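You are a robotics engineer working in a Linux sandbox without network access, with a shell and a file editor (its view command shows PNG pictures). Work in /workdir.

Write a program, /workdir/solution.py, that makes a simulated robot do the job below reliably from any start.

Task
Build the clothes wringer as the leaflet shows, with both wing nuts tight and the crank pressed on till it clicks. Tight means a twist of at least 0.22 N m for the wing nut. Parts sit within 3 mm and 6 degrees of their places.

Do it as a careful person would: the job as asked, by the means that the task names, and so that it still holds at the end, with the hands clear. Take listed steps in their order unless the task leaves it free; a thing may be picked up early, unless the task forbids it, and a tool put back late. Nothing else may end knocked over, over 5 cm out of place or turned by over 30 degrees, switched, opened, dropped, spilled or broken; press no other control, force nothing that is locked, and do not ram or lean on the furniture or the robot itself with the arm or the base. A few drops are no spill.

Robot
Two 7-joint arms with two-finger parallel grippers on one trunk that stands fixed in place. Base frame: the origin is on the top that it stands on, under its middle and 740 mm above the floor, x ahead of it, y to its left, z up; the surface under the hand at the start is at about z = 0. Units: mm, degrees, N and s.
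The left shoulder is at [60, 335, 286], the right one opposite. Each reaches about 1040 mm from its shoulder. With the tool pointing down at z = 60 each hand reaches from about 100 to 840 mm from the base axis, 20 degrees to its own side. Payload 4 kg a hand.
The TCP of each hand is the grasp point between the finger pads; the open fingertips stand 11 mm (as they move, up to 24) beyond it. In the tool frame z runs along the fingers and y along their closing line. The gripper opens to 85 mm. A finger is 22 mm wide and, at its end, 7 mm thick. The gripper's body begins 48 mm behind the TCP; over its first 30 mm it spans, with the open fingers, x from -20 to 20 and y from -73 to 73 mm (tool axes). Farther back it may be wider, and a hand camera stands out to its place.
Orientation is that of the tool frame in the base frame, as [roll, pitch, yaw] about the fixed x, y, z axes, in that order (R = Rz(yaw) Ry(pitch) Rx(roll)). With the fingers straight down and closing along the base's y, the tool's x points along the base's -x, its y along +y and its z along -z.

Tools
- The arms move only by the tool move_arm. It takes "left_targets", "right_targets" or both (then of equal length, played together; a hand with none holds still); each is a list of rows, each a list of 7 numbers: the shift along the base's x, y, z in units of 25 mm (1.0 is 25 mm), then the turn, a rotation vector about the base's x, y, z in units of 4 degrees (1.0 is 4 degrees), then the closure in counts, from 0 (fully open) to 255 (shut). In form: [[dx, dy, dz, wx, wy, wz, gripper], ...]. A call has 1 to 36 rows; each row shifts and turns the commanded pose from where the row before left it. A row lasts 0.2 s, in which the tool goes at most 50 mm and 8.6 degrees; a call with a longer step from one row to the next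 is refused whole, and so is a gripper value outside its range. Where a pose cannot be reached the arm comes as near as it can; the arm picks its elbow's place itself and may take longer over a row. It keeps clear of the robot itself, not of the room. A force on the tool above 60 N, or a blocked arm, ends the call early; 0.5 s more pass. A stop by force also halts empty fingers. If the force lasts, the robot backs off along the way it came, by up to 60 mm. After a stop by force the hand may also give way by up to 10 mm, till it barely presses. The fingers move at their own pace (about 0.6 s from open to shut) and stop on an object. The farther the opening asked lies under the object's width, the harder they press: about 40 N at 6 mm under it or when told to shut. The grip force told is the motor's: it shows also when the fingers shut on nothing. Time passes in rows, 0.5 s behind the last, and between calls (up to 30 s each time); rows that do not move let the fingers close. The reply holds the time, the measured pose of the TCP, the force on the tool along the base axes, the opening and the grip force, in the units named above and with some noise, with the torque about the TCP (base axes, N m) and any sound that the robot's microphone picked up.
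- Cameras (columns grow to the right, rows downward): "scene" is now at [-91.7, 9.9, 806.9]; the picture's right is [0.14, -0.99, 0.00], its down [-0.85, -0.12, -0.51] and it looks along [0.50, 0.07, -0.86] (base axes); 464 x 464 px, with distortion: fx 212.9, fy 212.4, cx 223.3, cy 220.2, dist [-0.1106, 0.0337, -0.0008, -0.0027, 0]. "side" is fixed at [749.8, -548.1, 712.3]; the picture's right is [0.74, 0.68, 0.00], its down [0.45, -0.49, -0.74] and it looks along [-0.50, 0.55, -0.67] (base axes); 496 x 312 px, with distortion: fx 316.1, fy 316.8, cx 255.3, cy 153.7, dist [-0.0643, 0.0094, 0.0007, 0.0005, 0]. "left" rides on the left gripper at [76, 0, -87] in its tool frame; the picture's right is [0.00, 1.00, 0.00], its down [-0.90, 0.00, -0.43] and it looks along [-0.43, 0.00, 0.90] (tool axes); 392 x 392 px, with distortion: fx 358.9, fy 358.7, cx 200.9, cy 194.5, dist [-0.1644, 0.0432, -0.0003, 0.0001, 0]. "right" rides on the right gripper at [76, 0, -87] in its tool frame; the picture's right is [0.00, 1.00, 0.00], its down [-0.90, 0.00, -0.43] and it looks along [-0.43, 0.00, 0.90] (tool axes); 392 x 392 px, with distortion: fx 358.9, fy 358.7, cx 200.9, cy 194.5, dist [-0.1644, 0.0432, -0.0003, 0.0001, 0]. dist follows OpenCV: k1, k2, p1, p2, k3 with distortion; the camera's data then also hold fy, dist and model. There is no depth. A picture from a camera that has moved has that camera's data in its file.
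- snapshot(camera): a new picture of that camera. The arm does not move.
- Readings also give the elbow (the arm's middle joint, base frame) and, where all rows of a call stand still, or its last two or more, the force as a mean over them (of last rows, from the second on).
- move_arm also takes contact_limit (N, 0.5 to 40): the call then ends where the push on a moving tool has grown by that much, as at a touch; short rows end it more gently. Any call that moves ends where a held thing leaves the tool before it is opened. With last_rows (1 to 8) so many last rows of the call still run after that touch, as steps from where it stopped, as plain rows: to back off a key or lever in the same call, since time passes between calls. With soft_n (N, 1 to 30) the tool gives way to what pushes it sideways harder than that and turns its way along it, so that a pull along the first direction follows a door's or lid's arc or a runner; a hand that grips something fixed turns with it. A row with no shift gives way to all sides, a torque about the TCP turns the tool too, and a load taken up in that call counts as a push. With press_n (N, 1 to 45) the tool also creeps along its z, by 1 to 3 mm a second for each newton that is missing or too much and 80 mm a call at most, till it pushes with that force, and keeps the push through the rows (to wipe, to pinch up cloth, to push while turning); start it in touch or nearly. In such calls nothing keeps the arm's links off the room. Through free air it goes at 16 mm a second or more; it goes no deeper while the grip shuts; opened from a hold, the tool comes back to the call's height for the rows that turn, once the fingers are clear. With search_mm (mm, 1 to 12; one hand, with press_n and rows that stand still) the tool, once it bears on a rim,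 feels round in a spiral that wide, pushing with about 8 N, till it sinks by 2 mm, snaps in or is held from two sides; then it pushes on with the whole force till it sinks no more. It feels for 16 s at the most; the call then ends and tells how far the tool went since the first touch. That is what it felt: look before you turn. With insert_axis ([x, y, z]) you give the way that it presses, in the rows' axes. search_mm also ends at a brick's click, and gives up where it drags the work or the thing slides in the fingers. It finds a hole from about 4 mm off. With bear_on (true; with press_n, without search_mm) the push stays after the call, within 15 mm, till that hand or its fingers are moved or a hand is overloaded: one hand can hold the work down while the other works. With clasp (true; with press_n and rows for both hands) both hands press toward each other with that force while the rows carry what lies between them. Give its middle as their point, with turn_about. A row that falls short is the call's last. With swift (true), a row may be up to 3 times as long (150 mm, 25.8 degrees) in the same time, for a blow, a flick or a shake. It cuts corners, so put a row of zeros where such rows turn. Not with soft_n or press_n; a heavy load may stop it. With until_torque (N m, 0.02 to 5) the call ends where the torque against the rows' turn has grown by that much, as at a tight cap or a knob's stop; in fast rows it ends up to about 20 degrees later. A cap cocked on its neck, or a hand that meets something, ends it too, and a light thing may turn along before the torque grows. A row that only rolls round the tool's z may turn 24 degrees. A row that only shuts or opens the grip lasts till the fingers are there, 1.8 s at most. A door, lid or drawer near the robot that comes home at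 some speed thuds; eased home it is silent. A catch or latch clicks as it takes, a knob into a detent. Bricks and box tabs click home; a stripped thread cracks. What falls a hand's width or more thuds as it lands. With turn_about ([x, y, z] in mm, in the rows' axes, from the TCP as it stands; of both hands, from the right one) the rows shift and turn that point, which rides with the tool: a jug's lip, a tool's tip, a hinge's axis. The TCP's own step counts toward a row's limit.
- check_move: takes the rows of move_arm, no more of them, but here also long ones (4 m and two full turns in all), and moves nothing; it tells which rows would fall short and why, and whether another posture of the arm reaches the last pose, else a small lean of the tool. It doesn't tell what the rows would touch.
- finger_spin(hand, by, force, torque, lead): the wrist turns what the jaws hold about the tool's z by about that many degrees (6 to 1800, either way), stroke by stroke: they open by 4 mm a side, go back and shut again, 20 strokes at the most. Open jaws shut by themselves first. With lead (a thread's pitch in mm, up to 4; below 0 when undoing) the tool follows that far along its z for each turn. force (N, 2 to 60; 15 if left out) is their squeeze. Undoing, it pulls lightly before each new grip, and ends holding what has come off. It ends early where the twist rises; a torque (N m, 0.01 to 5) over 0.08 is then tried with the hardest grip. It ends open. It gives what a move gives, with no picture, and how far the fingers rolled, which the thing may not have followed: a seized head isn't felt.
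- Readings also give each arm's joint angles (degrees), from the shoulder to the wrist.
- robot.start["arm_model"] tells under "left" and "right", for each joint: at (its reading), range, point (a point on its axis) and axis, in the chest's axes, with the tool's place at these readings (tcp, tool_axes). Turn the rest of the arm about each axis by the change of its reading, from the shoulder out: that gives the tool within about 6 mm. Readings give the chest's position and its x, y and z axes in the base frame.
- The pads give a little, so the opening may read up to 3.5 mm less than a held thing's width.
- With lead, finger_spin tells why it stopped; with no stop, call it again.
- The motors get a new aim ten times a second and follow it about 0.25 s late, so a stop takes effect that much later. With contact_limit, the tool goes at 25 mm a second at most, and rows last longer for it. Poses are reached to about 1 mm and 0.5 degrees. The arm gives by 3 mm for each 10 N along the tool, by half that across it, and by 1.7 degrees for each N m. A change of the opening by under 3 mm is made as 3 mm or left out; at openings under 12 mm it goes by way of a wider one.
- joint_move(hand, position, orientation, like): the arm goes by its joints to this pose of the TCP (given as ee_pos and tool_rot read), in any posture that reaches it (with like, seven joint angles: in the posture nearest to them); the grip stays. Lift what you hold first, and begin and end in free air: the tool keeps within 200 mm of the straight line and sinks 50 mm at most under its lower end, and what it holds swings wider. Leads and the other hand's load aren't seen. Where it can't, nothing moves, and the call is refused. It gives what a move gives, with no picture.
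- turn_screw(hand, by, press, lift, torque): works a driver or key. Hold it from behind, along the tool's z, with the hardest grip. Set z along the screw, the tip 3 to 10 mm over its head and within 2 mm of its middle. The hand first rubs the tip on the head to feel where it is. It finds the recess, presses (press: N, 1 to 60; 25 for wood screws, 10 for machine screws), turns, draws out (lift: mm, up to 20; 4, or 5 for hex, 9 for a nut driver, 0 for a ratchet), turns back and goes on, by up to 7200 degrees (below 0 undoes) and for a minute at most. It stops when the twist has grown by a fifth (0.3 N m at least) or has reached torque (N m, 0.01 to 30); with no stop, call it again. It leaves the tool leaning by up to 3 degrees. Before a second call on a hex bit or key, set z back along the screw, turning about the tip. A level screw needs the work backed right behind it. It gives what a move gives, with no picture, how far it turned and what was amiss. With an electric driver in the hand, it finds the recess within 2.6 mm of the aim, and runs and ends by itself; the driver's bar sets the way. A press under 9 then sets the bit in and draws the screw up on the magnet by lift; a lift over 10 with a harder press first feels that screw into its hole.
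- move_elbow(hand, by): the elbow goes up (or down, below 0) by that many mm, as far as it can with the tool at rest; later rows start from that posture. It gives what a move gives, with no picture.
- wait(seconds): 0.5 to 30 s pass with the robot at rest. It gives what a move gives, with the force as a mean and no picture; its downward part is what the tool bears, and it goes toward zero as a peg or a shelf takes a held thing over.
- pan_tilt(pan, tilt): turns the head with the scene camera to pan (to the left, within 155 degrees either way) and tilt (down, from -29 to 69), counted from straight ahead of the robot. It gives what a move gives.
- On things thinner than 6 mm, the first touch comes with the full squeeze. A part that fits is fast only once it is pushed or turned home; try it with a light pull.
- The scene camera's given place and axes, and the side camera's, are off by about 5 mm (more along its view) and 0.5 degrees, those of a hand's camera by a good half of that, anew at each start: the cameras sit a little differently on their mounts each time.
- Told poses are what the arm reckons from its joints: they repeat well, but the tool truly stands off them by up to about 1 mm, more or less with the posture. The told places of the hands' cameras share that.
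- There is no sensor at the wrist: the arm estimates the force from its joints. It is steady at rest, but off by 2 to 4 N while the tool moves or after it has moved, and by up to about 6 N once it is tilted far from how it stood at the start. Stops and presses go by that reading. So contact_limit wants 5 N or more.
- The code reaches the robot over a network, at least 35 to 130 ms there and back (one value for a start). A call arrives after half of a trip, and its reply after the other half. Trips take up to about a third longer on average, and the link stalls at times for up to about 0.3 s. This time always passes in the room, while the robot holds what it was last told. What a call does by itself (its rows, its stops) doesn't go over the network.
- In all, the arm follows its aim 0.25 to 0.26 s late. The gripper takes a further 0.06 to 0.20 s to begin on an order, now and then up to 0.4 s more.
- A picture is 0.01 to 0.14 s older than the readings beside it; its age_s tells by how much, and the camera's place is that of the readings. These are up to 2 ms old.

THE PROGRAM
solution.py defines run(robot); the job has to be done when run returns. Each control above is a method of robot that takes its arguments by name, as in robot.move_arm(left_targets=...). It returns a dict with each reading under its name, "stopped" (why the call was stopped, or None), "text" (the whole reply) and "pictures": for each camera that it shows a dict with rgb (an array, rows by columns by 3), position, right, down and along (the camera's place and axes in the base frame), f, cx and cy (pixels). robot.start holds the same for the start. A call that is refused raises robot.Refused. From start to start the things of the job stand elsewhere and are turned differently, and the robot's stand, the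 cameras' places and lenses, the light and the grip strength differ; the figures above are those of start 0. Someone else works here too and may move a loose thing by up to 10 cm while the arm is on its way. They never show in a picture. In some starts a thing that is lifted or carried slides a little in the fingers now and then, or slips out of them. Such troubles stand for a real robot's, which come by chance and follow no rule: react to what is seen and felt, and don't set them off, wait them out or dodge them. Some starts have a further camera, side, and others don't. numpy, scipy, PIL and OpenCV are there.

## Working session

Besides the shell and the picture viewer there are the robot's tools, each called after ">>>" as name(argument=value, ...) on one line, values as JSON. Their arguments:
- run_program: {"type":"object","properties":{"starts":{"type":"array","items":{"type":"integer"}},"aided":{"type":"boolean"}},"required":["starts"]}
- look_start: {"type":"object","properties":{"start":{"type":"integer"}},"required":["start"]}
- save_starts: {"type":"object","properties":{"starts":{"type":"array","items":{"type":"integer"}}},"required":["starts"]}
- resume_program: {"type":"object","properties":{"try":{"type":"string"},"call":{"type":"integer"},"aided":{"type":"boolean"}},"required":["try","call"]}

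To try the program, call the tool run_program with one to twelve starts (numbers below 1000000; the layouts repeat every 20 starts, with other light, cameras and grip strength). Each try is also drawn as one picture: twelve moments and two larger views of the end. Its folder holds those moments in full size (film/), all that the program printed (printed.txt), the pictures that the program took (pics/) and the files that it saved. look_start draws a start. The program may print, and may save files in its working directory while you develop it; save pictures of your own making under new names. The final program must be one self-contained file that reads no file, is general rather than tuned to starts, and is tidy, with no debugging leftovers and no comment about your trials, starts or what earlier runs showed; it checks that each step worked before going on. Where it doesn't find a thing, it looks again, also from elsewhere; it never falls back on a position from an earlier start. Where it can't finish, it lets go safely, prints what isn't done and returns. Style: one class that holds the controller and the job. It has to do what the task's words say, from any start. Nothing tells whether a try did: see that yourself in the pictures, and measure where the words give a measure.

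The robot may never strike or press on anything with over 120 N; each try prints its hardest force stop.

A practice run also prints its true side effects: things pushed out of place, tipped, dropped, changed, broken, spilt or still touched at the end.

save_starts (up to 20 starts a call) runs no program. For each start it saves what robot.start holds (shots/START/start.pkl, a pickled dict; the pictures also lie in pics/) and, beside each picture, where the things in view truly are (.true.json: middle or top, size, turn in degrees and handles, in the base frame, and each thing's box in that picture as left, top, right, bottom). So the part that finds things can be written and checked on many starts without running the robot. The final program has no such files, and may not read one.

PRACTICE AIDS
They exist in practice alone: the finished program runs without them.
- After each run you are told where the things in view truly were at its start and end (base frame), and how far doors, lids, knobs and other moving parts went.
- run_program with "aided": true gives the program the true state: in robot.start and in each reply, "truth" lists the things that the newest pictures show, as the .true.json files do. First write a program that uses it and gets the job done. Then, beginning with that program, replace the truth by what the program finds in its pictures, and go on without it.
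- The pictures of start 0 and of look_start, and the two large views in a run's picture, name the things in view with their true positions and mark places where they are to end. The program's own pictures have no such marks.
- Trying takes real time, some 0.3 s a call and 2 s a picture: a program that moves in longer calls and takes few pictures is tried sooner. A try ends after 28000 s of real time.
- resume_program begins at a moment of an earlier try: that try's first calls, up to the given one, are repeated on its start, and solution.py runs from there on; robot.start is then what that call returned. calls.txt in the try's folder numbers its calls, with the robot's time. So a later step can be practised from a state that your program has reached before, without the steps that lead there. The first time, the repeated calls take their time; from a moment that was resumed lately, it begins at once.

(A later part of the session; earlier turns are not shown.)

View /tmp/m0.png

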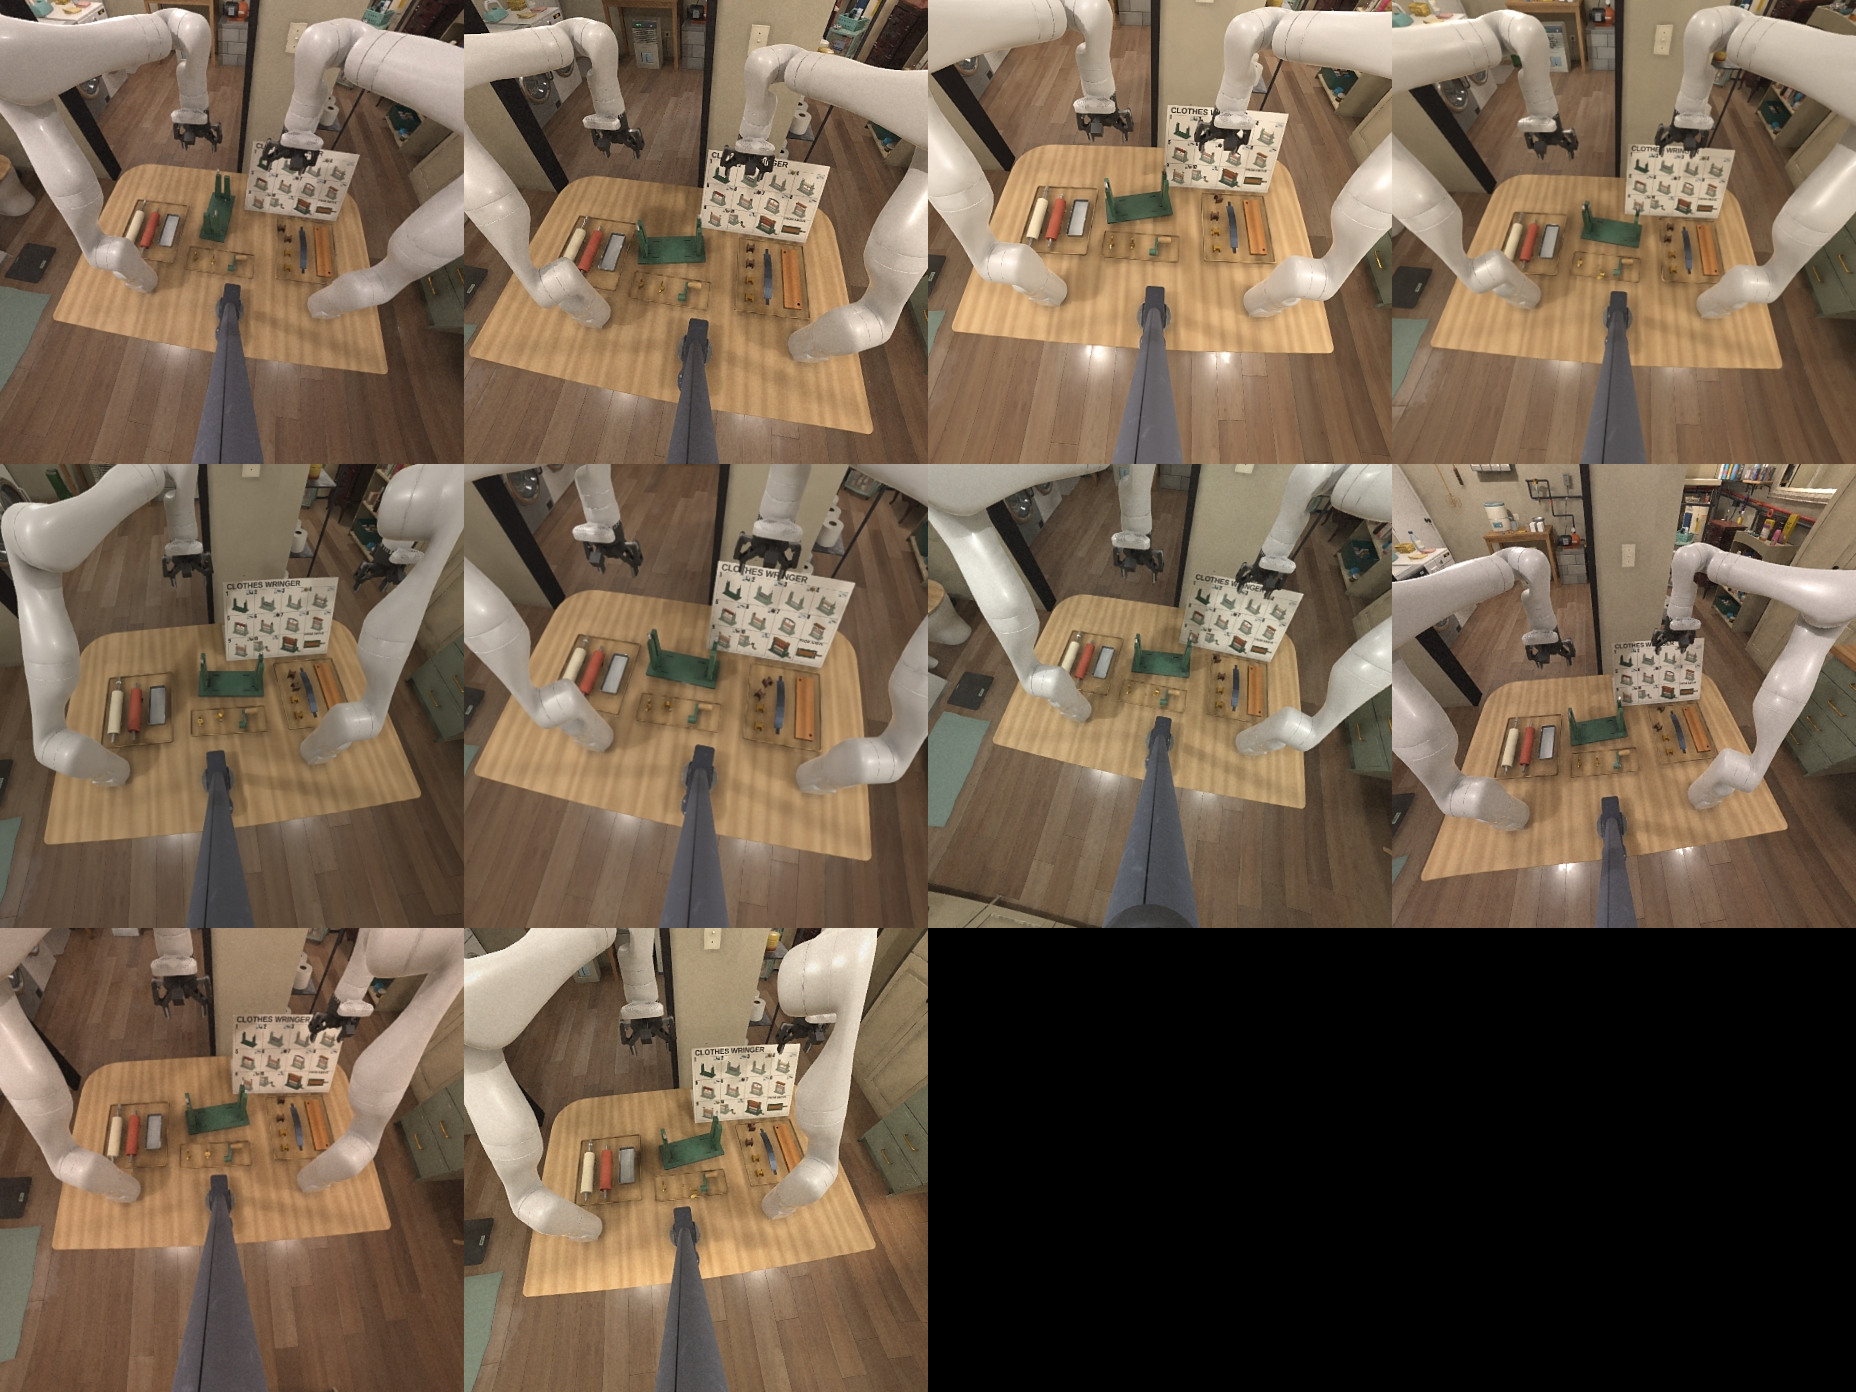

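```bash
mkdir -p /workdir/dev; cd /workdir; cat > dev/base0.py <<'E'
import numpy as np, cv2, pickle, os, time
from scipy.spatial.transform import Rotation as Rot
CAM_P=np.array([76.,0,-87]); CAM_R=np.array([[0,1,0],[-0.9026,0,-0.4305],[-0.4305,0,0.9026]]).T
def unit(v): v=np.array(v,float); return v/np.linalg.norm(v)
def down(yaw): return Rot.from_euler('z',yaw,degrees=True).as_matrix()@np.diag([-1.,1,-1])
class X:
    def __init__(s,robot):
        s.r=robot; s.last=robot.start; s.grip={'left':0,'right':0}; s.n=0
    def pose(s,h):
        return np.array(s.last[h+'_ee_pos'],float),Rot.from_euler('xyz',s.last[h+'_tool_rot'],degrees=True).as_matrix()
    def go(s,h,p=None,R=None,g=None,step=40,ang=8,hold=0,**kw):
        p0,R0=s.pose(h)
        p=p0 if p is None else np.array(p,float); R=R0 if R is None else R
        if g is not None: s.grip[h]=g
        d=p-p0; w=Rot.from_matrix(R@R0.T).as_rotvec(degrees=True)
        n=int(max(1,np.ceil(np.linalg.norm(d)/step),np.ceil(np.linalg.norm(w)/ang)))
        rows=[list(d/n/25)+list(w/n/4)+[s.grip[h]]]*n+[[0]*6+[s.grip[h]]]*hold
        while rows:
            s.last=s.r.move_arm(**{h+'_targets':[[float(x) for x in r] for r in rows[:36]]},**kw); rows=rows[36:]
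            if s.last['stopped']: print('STOP',s.last['stopped']); break
        q,Q=s.pose(h)
        print(h,'to',np.round(p,1),'err',np.round(q-p,1),'ang',round(np.linalg.norm(Rot.from_matrix(R@Q.T).as_rotvec(degrees=True)),2),'F',s.last[h+'_contact_force'],'J',s.last[h+'_joint angles'])
        return s.last
    def campose(s,target,along,dist,right):
        a=unit(along); r=np.array(right,float); r=unit(r-a*(r@a)); d=np.cross(a,r)
        R=np.stack([r,d,a],1)@CAM_R.T
        return np.array(target)-a*dist-R@CAM_P,R
    def snap(s,cam,tag):
        o=s.r.snapshot(camera=cam); p=o['pictures'][cam]
        pickle.dump((p,{k:v for k,v in o.items() if k!='pictures'}),open(f'{tag}.pkl','wb'))
        return o
E
cat dev/base0.py > solution.py; cat >> solution.py <<'E'
def run(robot):
    x=X(robot)
    print(os.getcwd(), os.listdir('.'), os.path.exists('/workdir/dev'), dir(robot))
    print(robot.start.get('truth'))
    h='right'
    x.go('left',[400,330,340],down(0))
    n=unit([0.87,0,-0.5]); up=unit([0.5,0,0.87]); c=np.array([512,-220,132.])
    p,R=x.campose(c,n,380,[0,1,0]); o=x.go(h,p,R); print(o.keys(), o['pictures'].keys(), o['text']); o=x.snap(h,'all'); print(o.keys(),o['text'])
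    for j,v in enumerate([70,-15,-100]):
        for i,u in list(enumerate([152,52,-52,-152]))[::(1 if j%2==0 else -1)]:
            nn=n if j<2 else unit([0.75,0,-0.66])
            p,R=x.campose(c+up*v+[0,u,0],nn,155,[0,1,0]); x.go(h,p,R); x.snap(h,f'p{j}{i}')
E
```

```text
(no output)
```

>>> run_program(starts=[0], aided=true)

```text
start 0: the program ran to its end; ended at 23 s after 27 calls; force stops 0; side effects: none; picture: runs/003_start0/film.png
truly, at the start (base frame, mm): wringer frame middle [385.0, 101.0, 101.0], turned -4.0 degrees; drip pan middle [280.0, 293.0, 15.0], turned 0.0 degrees; bearing block middle [187.0, -205.0, 15.0], turned -90.0 degrees; pressure block middle [311.0, -205.0, 18.0], turned -90.0 degrees; bearing block middle [249.0, -205.0, 15.0], turned -90.0 degrees; pressure block middle [358.0, -180.0, 18.0], turned 85.0 degrees; crank roller middle [280.0, 441.0, 24.0], turned -90.0 degrees; top roller middle [265.0, 371.0, 24.0], turned -90.0 degrees; leaf spring middle [280.0, -269.0, 13.0], turned 0.0 degrees; top bar middle [280.0, -351.0, 12.0], turned 0.0 degrees; wing nut middle [177.0, 160.0, 16.0], turned 0.0 degrees; wing nut middle [177.0, 88.0, 16.0], turned 0.0 degrees; wringer crank middle [178.0, -9.0, 17.0], turned 0.0 degrees; wringer leaflet middle [535.0, -220.0, 133.0], turned -90.0 degrees; wringer tray middle [280.0, -285.0, 7.0], turned -90.0 degrees; roller tray middle [280.0, 365.0, 7.0], turned -90.0 degrees
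truly, at the end (base frame, mm): wringer frame middle [385.0, 101.0, 101.0], turned -4.0 degrees; drip pan middle [280.0, 293.0, 15.0], turned 0.0 degrees; bearing block middle [187.0, -205.0, 15.0], turned -90.0 degrees; pressure block middle [311.0, -205.0, 18.0], turned -90.0 degrees; bearing block middle [249.0, -205.0, 15.0], turned -90.0 degrees; pressure block middle [358.0, -180.0, 18.0], turned 85.0 degrees; crank roller middle [280.0, 441.0, 24.0], turned -90.0 degrees; top roller middle [265.0, 371.0, 24.0], turned -90.0 degrees; leaf spring middle [280.0, -269.0, 13.0], turned 0.0 degrees; top bar middle [280.0, -351.0, 12.0], turned 0.0 degrees; wing nut middle [177.0, 160.0, 16.0], turned 0.0 degrees; wing nut middle [177.0, 88.0, 16.0], turned 0.0 degrees; wringer crank middle [178.0, -9.0, 17.0], turned 0.0 degrees; wringer leaflet middle [535.0, -220.0, 133.0], turned -90.0 degrees; wringer tray middle [280.0, -285.0, 7.0], turned -90.0 degrees; roller tray middle [280.0, 365.0, 7.0], turned -90.0 degrees
 joints allow a turn about the tool's z of", 'chest position', 'chest axes', 'head pan, tilt', 'truth', 'pictures']) dict_keys([]) time: 3.6
left_ee_pos: [400.0, 330.0, 340.3]
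left_tool_rot: [180.0, 0.0, -180.0]
left_contact_force: [0.0, -0.4, -0.6]
left_torque: [-0.02, -0.08, -0.11]
left_opening: 85.3
left_grip_force: 0.0
left_joint angles: [-36.3, 6.7, -40.4, 95.0, 4.4, 80.0, 175.4]
left_elbow: [92.2, 362.1, 704.1]
right_ee_pos: [294.2, -220.2, 292.4]
right_tool_rot: [180.0, 34.3, 179.9]
right_contact_force: [-1.9, 0.4, -0.2]
right_torque: [0.09, 0.1, 0.1]
right_opening: 85.3
right_grip_force: 0.1
right_joint angles: [13.6, -26.9, -25.0, 135.7, 14.5, 42.5, 132.6]
right_elbow: [-126.1, -381.1, 660.0]
right joints allow a turn about the tool's z of: [190.0, -130.0]
chest position: [0.2, 0.1, 285.8]
chest axes: [[1.0, -0.0001, 0.0], [0.0001, 1.0, 0.0], [0.0, 0.0, 1.0]]
head pan, tilt: [8.2, 59.5]
dict_keys(['stopped', 'text', 'taken', 'truth', 'pictures']) taken
right to [524.5 -68.  241.5] err [ 1.   0.9 -0.1] ang 0.2 F [-1.8, -0.2, -0.3] J [9.7, 26.0, -45.0, 106.0, 64.4, 49.1, 89.4]
right to [ 524.5 -168.   241.5] err [-0.8 -1.6  0.3] ang 0.19 F [-1.6, -0.2, 1.3] J [-7.8, 17.6, -45.6, 116.6, 61.5, 35.4, 99.4]
right to [ 524.5 -272.   241.5] err [-0.3  1.2 -0.2] ang 0.27 F [-2.1, 0.7, 0.6] J [-30.4, 12.8, -48.4, 122.2, 51.9, 22.5, 121.6]
right to [ 524.5 -372.   241.5] err [ 0.6 -0.1  0.5] ang 0.27 F [-1.3, -0.5, 0.4] J [-59.8, 16.2, -61.2, 122.2, 40.0, 18.3, 149.3]
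right to [ 482.1 -372.   167.8] err [0.4 0.4 0. ] ang 0.53 F [0.5, -0.6, -0.5] J [-7.2, 12.9, 2.7, 137.2, 55.1, -7.1, 133.3]
right to [ 482.1 -272.   167.8] err [-0.5 -0.8 -0.3] ang 0.25 F [-2.0, -0.6, -0.2] J [40.7, 14.3, 33.6, 137.9, 26.1, -4.7, 142.7]
right to [ 482.1 -168.   167.8] err [0.4 0.7 0.3] ang 0.29 F [0.1, 0.7, 1.0] J [69.7, 21.3, 46.7, 131.2, 16.1, 2.9, 134.6]
right to [482.1 -68.  167.8] err [-0.4 -0.1 -0.4] ang 0.25 F [-1.8, 0.5, 0.8] J [81.2, 28.9, 47.2, 120.2, 9.8, 12.7, 128.2]
right to [449.9 -68.   97.6] err [ 0.2  0.2 -0.1] ang 0.3 F [-1.8, 0.4, 0.3] J [63.5, 31.6, 27.0, 119.1, 5.1, 14.7, 133.3]
right to [ 449.9 -168.    97.6] err [-0.4 -0.3  0.8] ang 0.3 F [-2.9, 0.5, -0.8] J [48.8, 26.0, 23.4, 129.9, 10.9, 6.0, 139.8]
right to [ 449.9 -272.    97.6] err [ 0.6 -0.9 -0.3] ang 0.38 F [-0.5, -0.2, 1.0] J [21.5, 22.5, 12.6, 136.9, 21.0, -2.1, 147.9]
right to [ 449.9 -372.    97.6] err [-0.5  0.5  0. ] ang 0.43 F [0.1, 0.5, 0.0] J [-13.9, 22.4, -5.9, 136.8, 36.2, -2.5, 152.9]
```

```bash
cd /workdir; ls -R runs/003_start0 | head -80; head -c 2500 runs/003_start0/printed.txt; echo; cat runs/003_start0/calls.txt | head -5 | cut -c1-300
```

```text
runs/003_start0:
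all.pkl
calls.txt
film
film.png
p00.pkl
p01.pkl
p02.pkl
p03.pkl
p10.pkl
p11.pkl
p12.pkl
p13.pkl
p20.pkl
p21.pkl
p22.pkl
p23.pkl
pics
printed.txt
solution.py

runs/003_start0/film:
00_0s.png
01_0s.png
02_6s.png
03_6s.png
04_6s.png
05_12s.png
06_12s.png
07_18s.png
08_18s.png
09_18s.png
10_23s.png
11_23s.png

runs/003_start0/pics:
000_left.json
000_left.png
000_right.json
000_right.png
000_scene.json
000_scene.png
000_side.json
000_side.png
003_right.json
003_right.png
006_right.json
006_right.png
008_right.json
008_right.png
010_right.json
010_right.png
012_right.json
012_right.png
015_right.json
015_right.png
017_right.json
017_right.png
019_right.json
019_right.png
021_right.json
021_right.png
024_right.json
024_right.png
026_right.json
026_right.png
028_right.json
028_right.png
030_right.json
030_right.png
/workdir/runs/003_start0 ['.link', 'solution.py', 'printed.txt', 'pics'] True ['Refused', '__class__', '__delattr__', '__dict__', '__dir__', '__doc__', '__eq__', '__firstlineno__', '__format__', '__ge__', '__getattr__', '__getattribute__', '__getstate__', '__gt__', '__hash__', '__init__', '__init_subclass__', '__le__', '__lt__', '__module__', '__ne__', '__new__', '__reduce__', '__reduce_ex__', '__repr__', '__setattr__', '__sizeof__', '__static_attributes__', '__str__', '__subclasshook__', '__weakref__', '_answer', '_n', 'start']
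[{'name': 'wringer frame', 'centre': [385.0, 101.0, 101.0], 'size': [244.0, 110.0, 202.0], 'yaw': -4.0, 'tilt': 0, 'foot_top_z': [0.0, 202.0]}, {'name': 'drip pan', 'centre': [280.0, 293.0, 15.0], 'size': [150.0, 58.0, 22.0], 'yaw': 0.0, 'tilt': 0, 'foot_top_z': [4.0, 26.0]}, {'name': 'bearing block', 'centre': [187.0, -205.0, 15.0], 'size': [26.0, 26.0, 22.0], 'yaw': -90.0, 'tilt': 0, 'foot_top_z': [4.0, 26.0]}, {'name': 'pressure block', 'centre': [311.0, -205.0, 18.0], 'size': [26.0, 26.0, 28.0], 'yaw': -90.0, 'tilt': 0, 'foot_top_z': [4.0, 32.0]}, {'name': 'bearing block', 'centre': [249.0, -205.0, 15.0], 'size': [26.0, 26.0, 22.0], 'yaw': -90.0, 'tilt': 0, 'foot_top_z': [4.0, 26.0]}, {'name': 'pressure block', 'centre': [358.0, -180.0, 18.0], 'size': [26.0, 26.0, 28.0], 'yaw': 85.0, 'tilt': 0, 'foot_top_z': [4.0, 32.0]}, {'name': 'crank roller', 'centre': [280.0, 441.0, 24.0], 'size': [40.0, 40.0, 256.0], 'yaw': -90.0, 'tilt': 90, 'foot_top_z': [3.0, 45.0]}, {'name': 'top roller', 'centre': [265.0, 371.0, 24.0], 'size': [40.0, 40.0, 220.0], 'yaw': -90.0, 'tilt': 90, 'foot_top_z': [3.0, 45.0]}, {'name': 'leaf spring', 'centre': [280.0, -269.0, 13.0], 'size': [212.0, 26.0, 17.0], 'yaw': 0.0, 'tilt': 0, 'foot_top_z': [4.0, 21.0]}, {'name': 'top bar', 'centre': [280.0, -351.0, 12.0], 'size': [220.0, 58.0, 16.0], 'yaw': 0.0, 'tilt': 0, 'foot_top_z': [4.0, 20.0]}, {'name': 'wing nut', 'centre': [177.0, 160.0, 16.0], 'size': [40.0, 18.0, 23.0], 'yaw': 0.0, 'tilt': 0, 'foot_top_z': [4.0, 27.0]}, {'name': 'wing nut', 'centre': [177.0, 88.0, 16.0], 'size': [40.0, 18.0, 23.0], 'yaw': 0.0, 'tilt': 0, 'foot_top_z': [4.0, 27.0]}, {'name': 'wringer crank', 'centre': [178.0, -9.0, 17.0], 'size': [72.0, 24.0, 70.0], 'yaw': 0.0, 'tilt': 85, 'foot_top_z': [-2.0, 35.0]}, {'name': 'wringer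 leaflet', 'centre': [535.0, -220.0, 133.0], 'size': [420.0, 193.0, 265.0], 'yaw': -90.0, 'tilt': 0, 'foot_top_z': [0.0, 265.0]}, {'name': 'wringer tray', 'centr
1 2.0 s move_arm
2 3.6 s move_arm
3 3.8 s snapshot
4 6.2 s move_arm
5 6.3 s snapshot
```

```bash
cd /workdir; cat > dev/mont.py <<'E'
import sys,pickle,numpy as np,cv2,json
from PIL import Image
def load(f):
    if f.endswith('.pkl'): return pickle.load(open(f,'rb'))[0]['rgb']
    return np.array(Image.open(f).convert('RGB'))
def mont(fs,cols,scale=1,rot=False,out='/tmp/m.png',label=True):
    ims=[]
    for f in fs:
        im=load(f) if isinstance(f,str) else f
        if rot: im=im[::-1,::-1]
        im=cv2.resize(im,None,fx=scale,fy=scale,interpolation=cv2.INTER_CUBIC if scale>=1 else cv2.INTER_AREA)
        if label and isinstance(f,str): cv2.putText(im,f.split('/')[-1][:-4],(3,14),0,0.5,(255,255,0),1)
        ims.append(im)
    h=max(i.shape[0] for i in ims); w=max(i.shape[1] for i in ims)
    rows=(len(ims)+cols-1)//cols
    W=np.zeros((rows*h,cols*w,3),np.uint8)
    for k,im in enumerate(ims): W[(k//cols)*h:(k//cols)*h+im.shape[0],(k%cols)*w:(k%cols)*w+im.shape[1]]=im
    Image.fromarray(W).save(out)
if __name__=='__main__':
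    a=sys.argv
    mont(a[5:],int(a[2]),float(a[3]),a[4]=='r',a[1])
E
R=runs/003_start0; python3 dev/mont.py /tmp/a.png 1 3 r $R/all.pkl; python3 dev/mont.py /tmp/b.png 2 2 r $R/p0?.pkl;python3 dev/mont.py /tmp/c.png 2 2 r $R/p1?.pkl;python3 dev/mont.py /tmp/d.png 2 2 r $R/p2?.pkl
```

```text
(no output)
```

View /tmp/a.png

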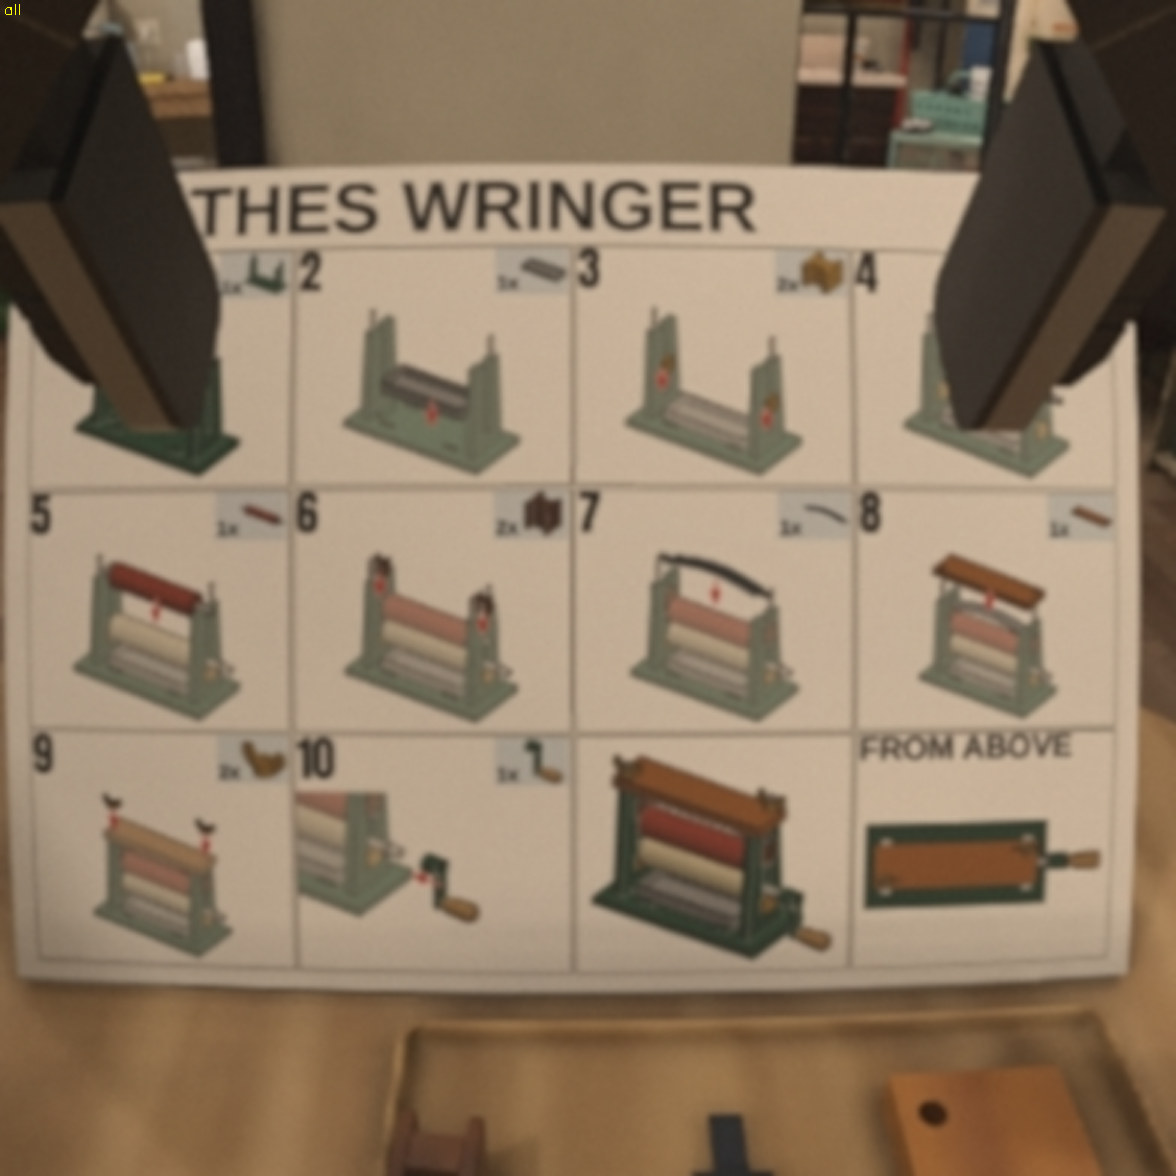

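View /tmp/b.png

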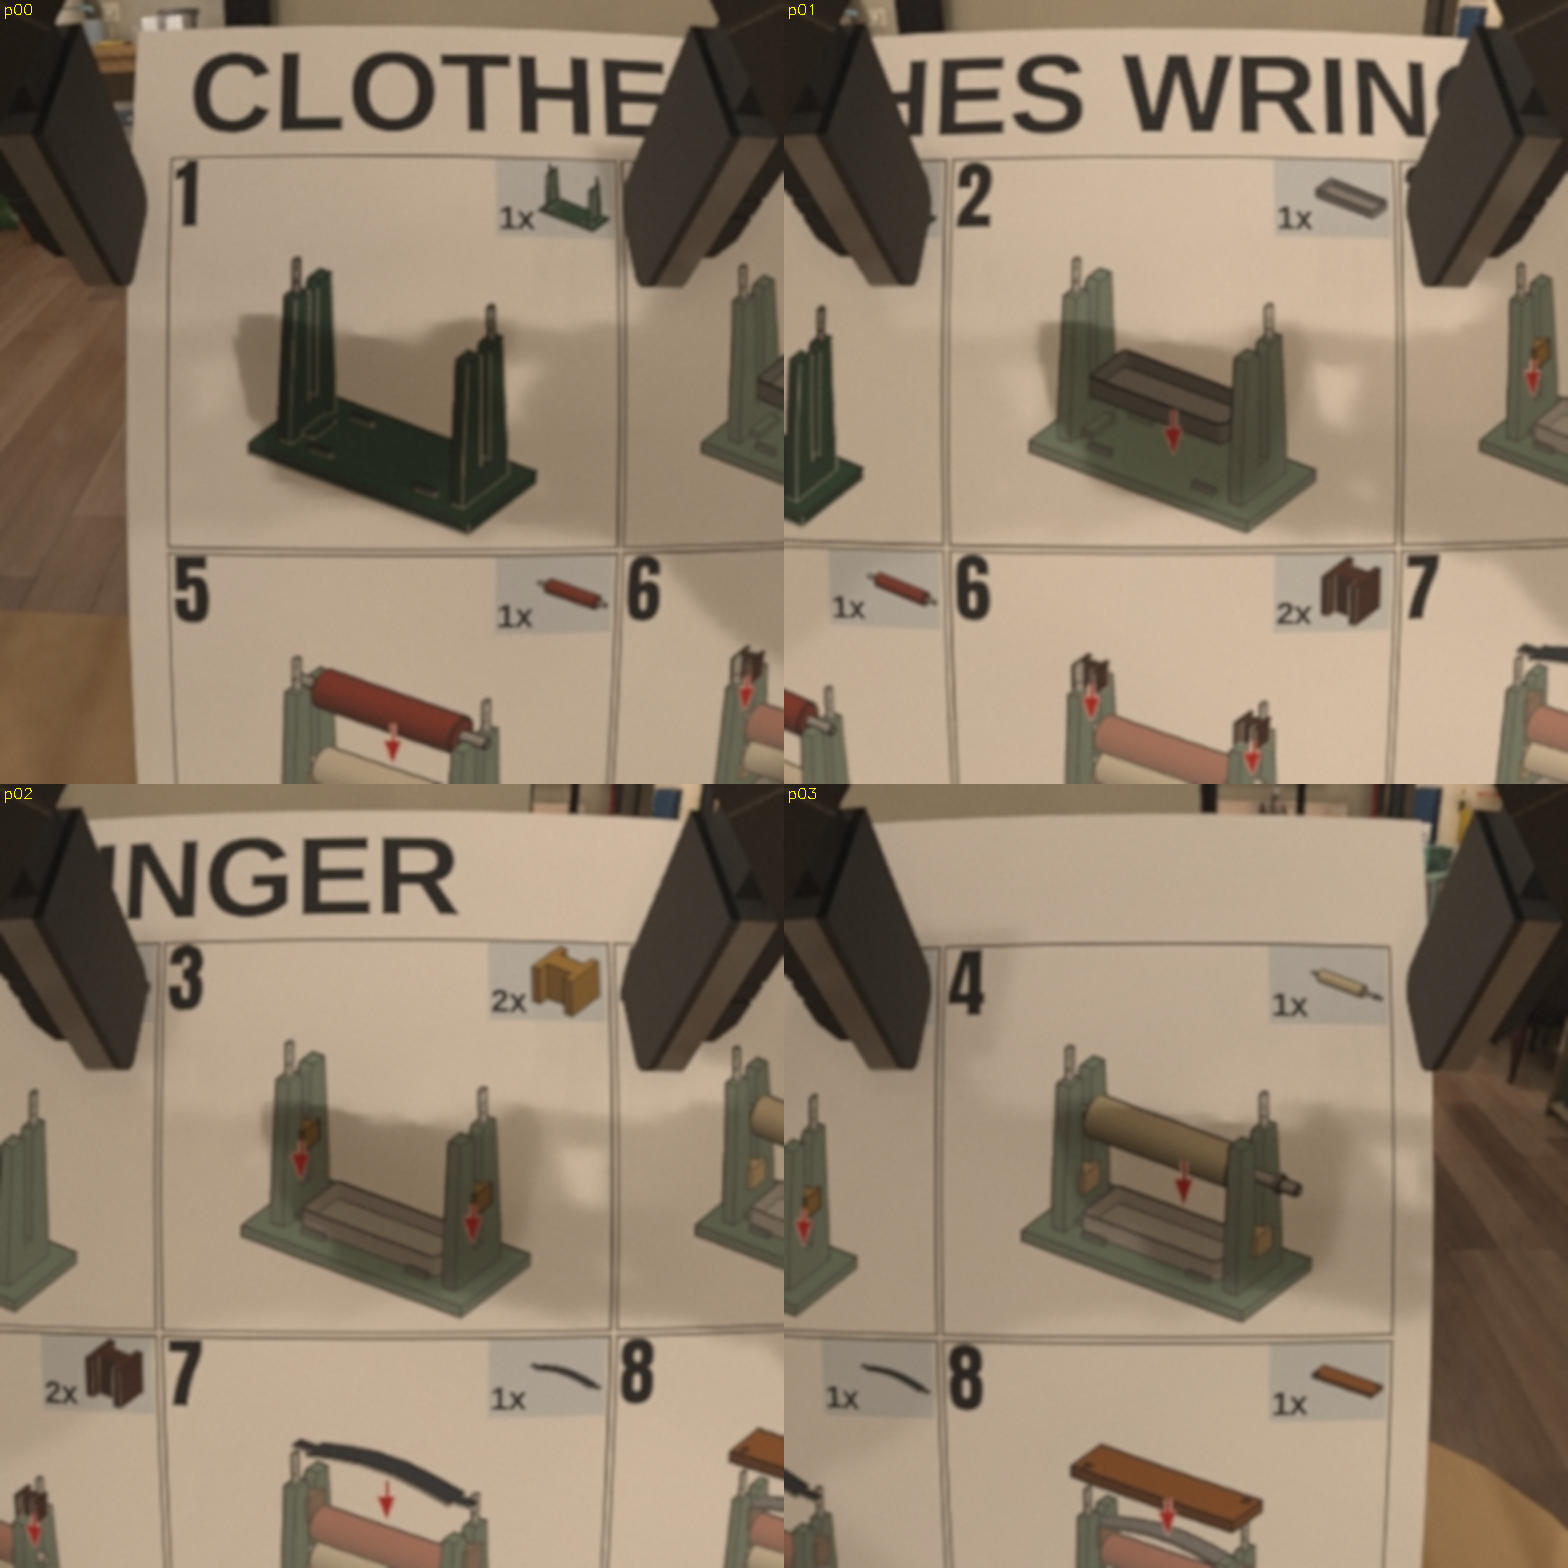

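View /tmp/c.png

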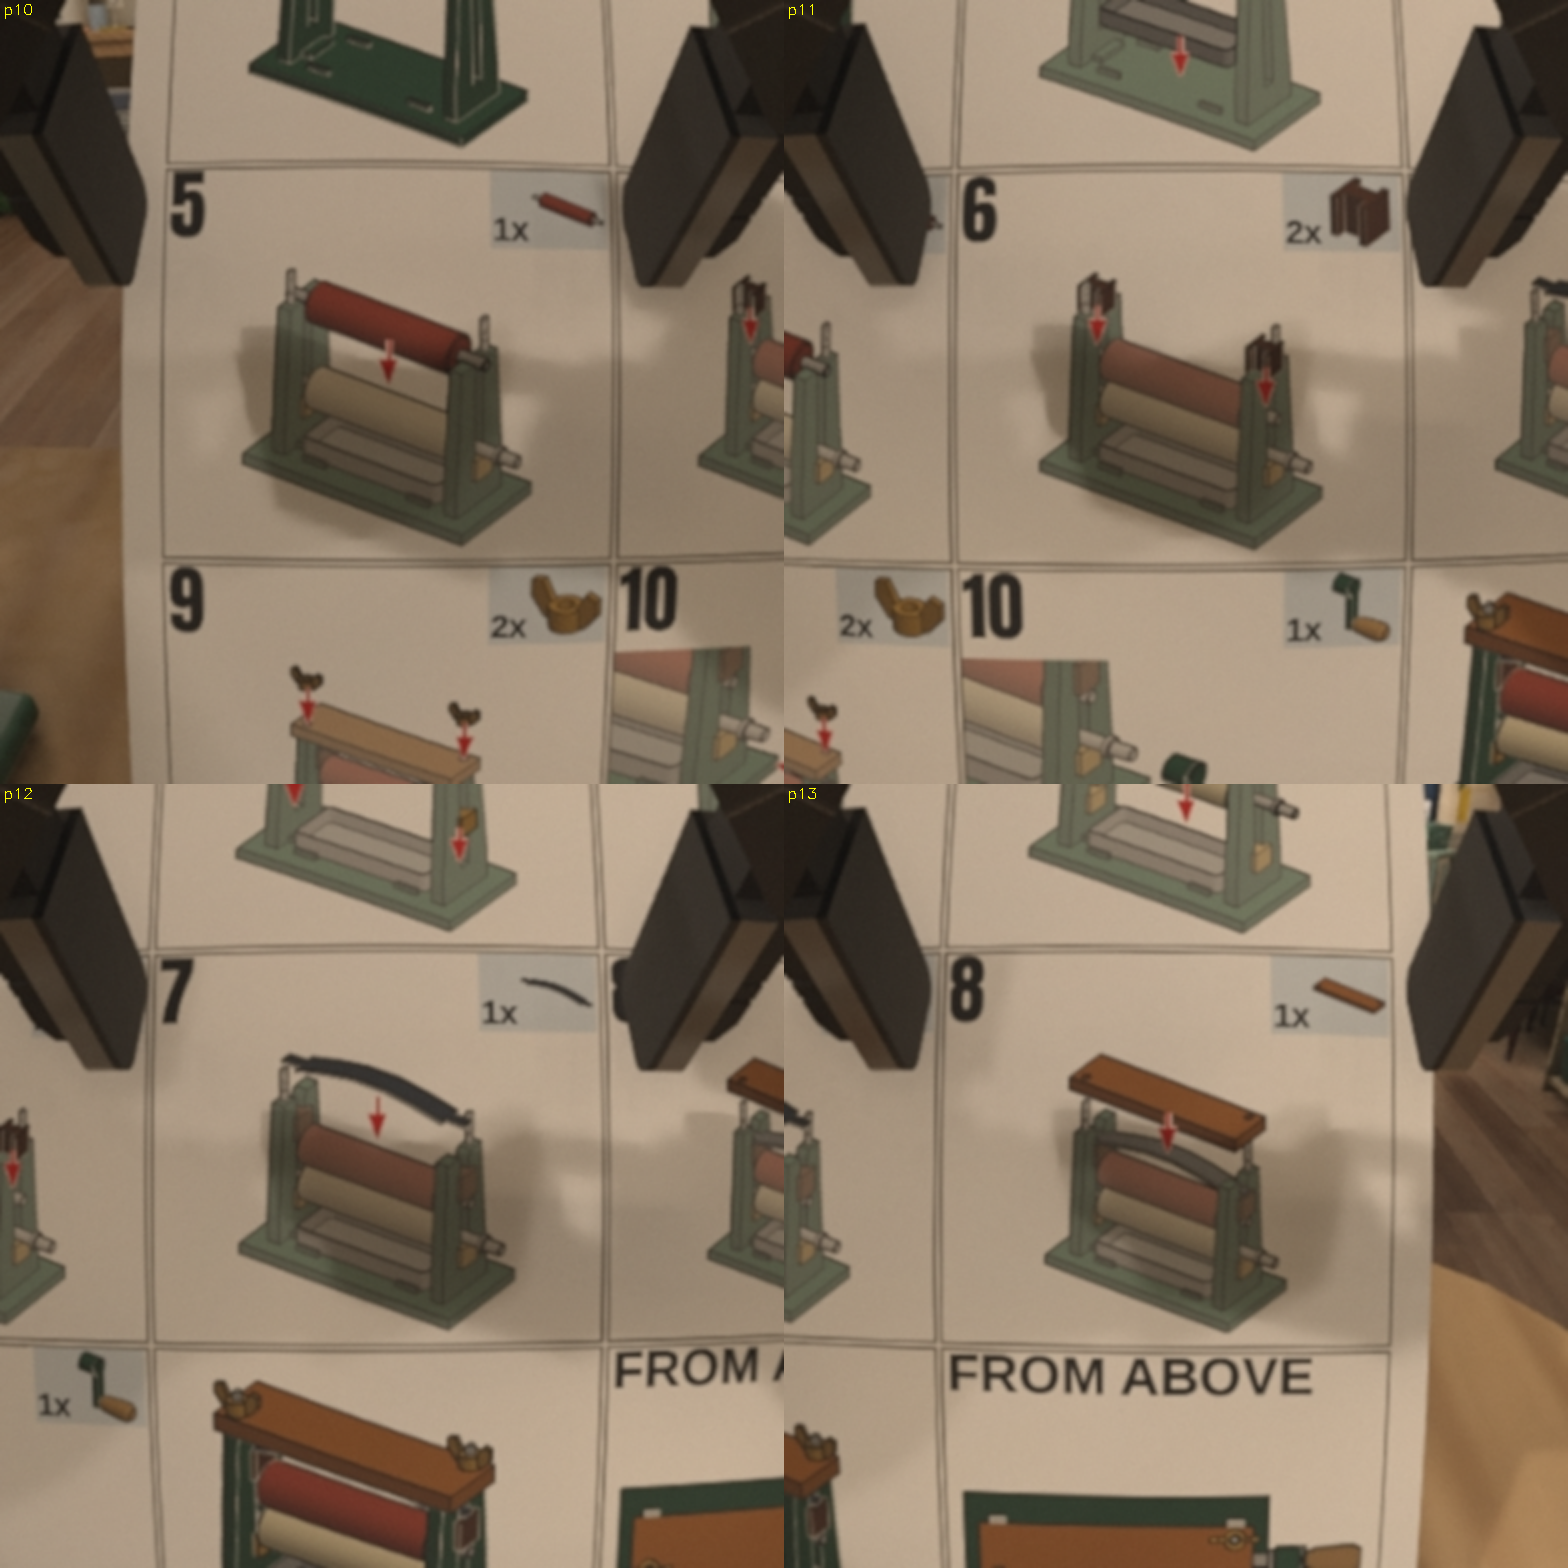

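View /tmp/d.png

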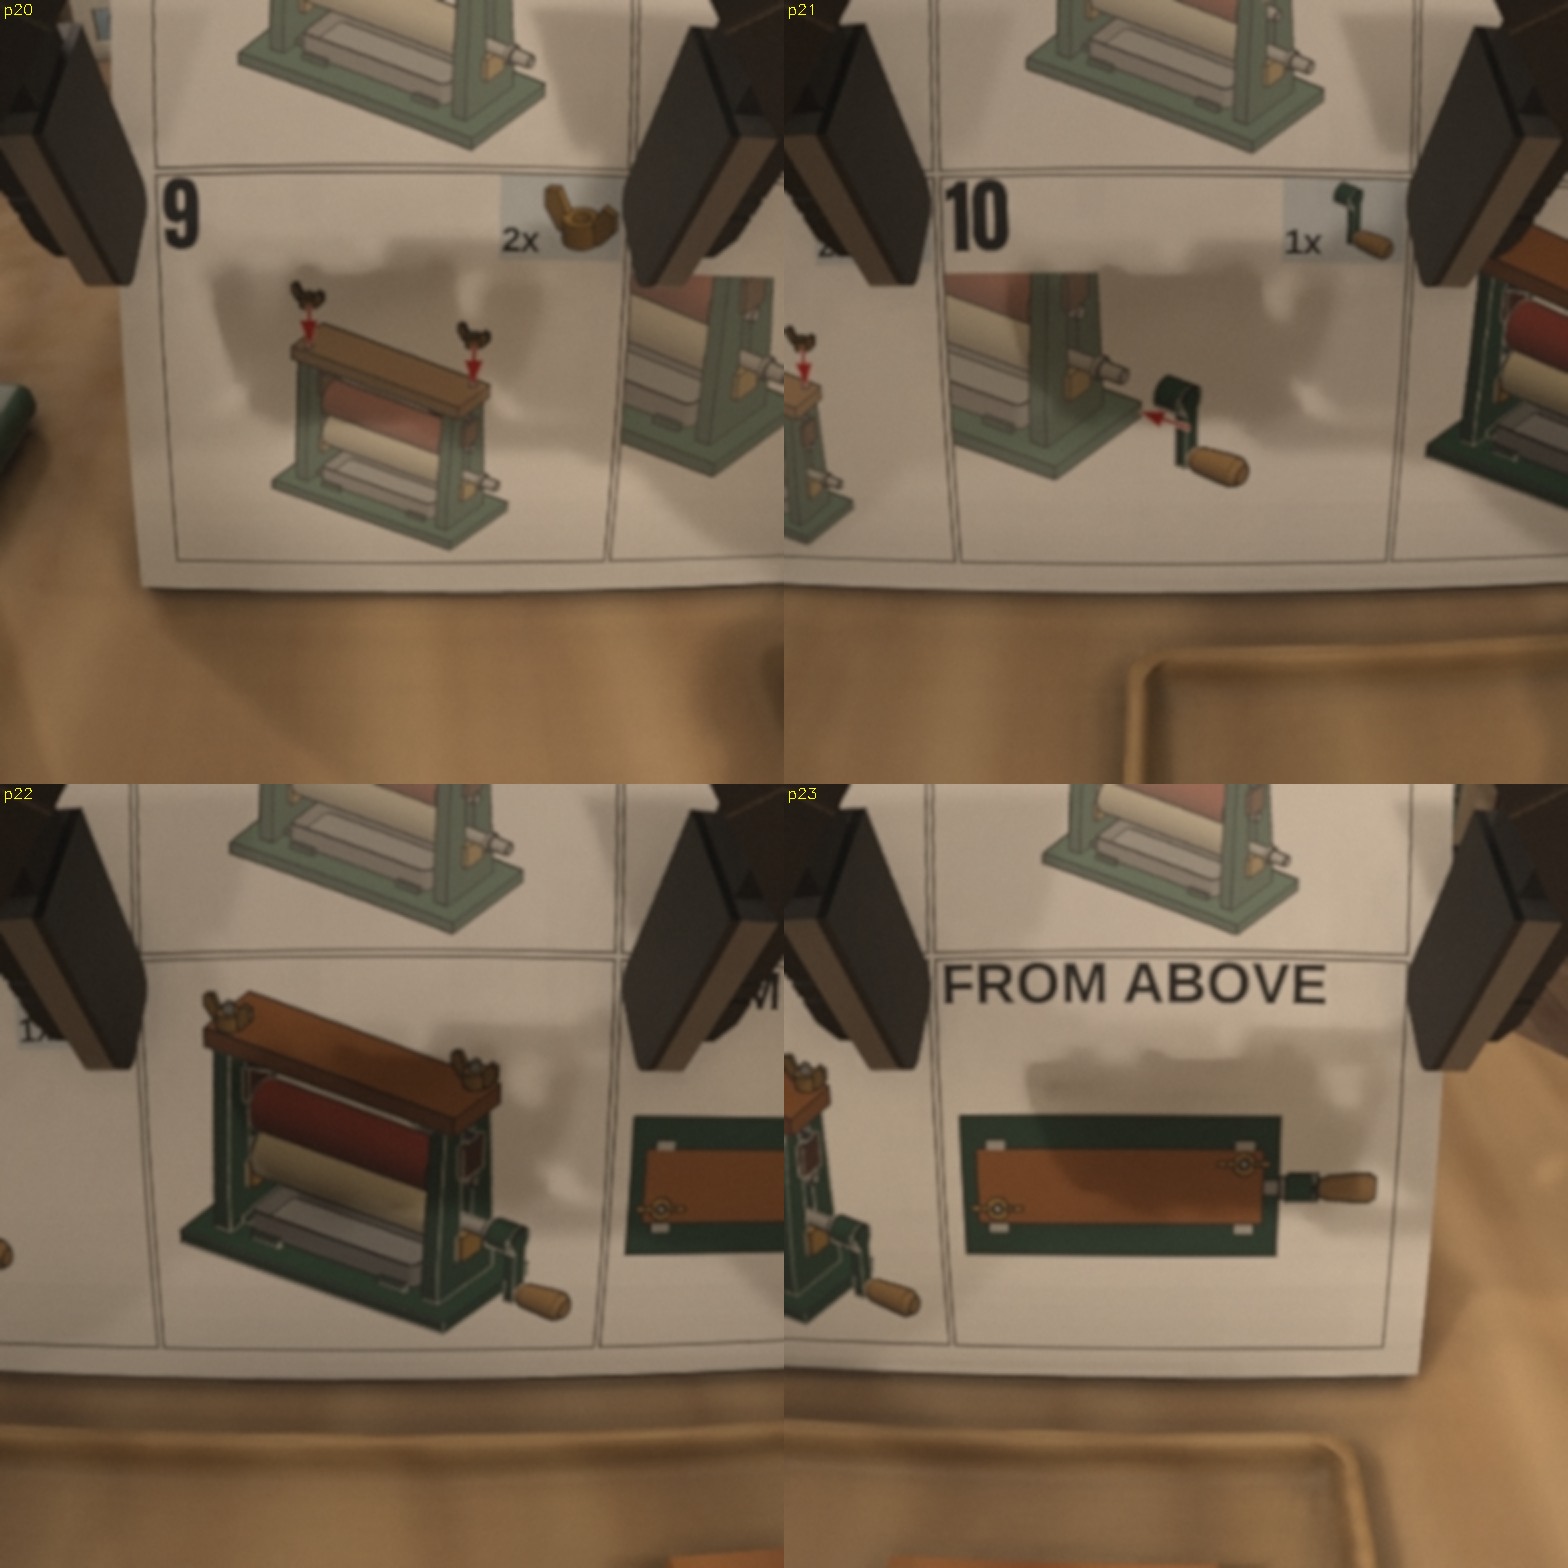

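```bash
cd /workdir; cat dev/base0.py > solution.py; cat >> solution.py <<'E'
def run(robot):
    x=X(robot)
    def look(h,tag,target,yaw,elev,dist):
        a=Rot.from_euler('z',yaw,degrees=True).as_matrix()
        al=a@np.array([np.cos(np.radians(elev)),0,-np.sin(np.radians(elev))])
        p,R=x.campose(target,al,dist,a@np.array([0,1.,0])); x.go(h,p,R,hold=2); x.snap(h,tag)
    x.go('left',[350,380,340],down(0))
    h='right'
    x.go(h,[300,-200,300],down(0))
    look(h,'a0',[187,-205,15],0,88,150)
    look(h,'a1',[249,-205,15],0,88,150)
    look(h,'a2',[311,-205,18],0,88,150)
    look(h,'a3',[358,-180,18],0,88,150)
    look(h,'a4',[311,-205,18],0,50,150)
    look(h,'a5',[249,-205,15],0,50,150)
    look(h,'a6',[249,-205,15],80,45,150)
    look(h,'a7',[311,-205,18],80,45,150)
    look(h,'a8',[280,-269,13],80,45,230)
    look(h,'a9',[280,-310,13],0,88,280)
    look(h,'b0',[370,-310,13],0,80,170)
    look(h,'b1',[190,-310,13],0,88,170)
    look(h,'b2',[178,-9,17],0,88,170)
    look(h,'b3',[178,-9,17],80,45,170)
    look(h,'b4',[178,-9,17],45,60,170)
    x.go(h,[250,-150,300],down(0))
    x.go(h,[300,-300,350],down(0))
    h='left'
    look(h,'c0',[280,370,24],0,88,330)
    look(h,'c1',[380,441,24],0,88,160)
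    look(h,'c2',[390,441,24],-80,45,160)
    look(h,'c3',[180,410,24],-80,60,190)
    look(h,'c4',[280,293,15],-80,60,220)
    look(h,'c5',[280,293,15],0,88,220)
    look(h,'c6',[177,160,16],0,88,150)
    look(h,'c7',[177,160,16],-80,45,150)
    look(h,'c8',[177,88,16],-45,60,150)
    x.go(h,[200,200,330],down(0))
    look(h,'d0',[385,101,100],0,88,380)
    look(h,'d1',[291,107,190],0,88,160)
    look(h,'d2',[479,95,190],0,88,160)
    look(h,'d3',[479,95,130],0,50,280)
    look(h,'d4',[291,107,150],0,50,220)
    look(h,'d5',[291,107,180],-90,45,170)
    look(h,'d6',[385,101,100],-90,45,370)
    look(h,'d7',[385,101,10],-90,70,300)
E
```

```text
(no output)
```

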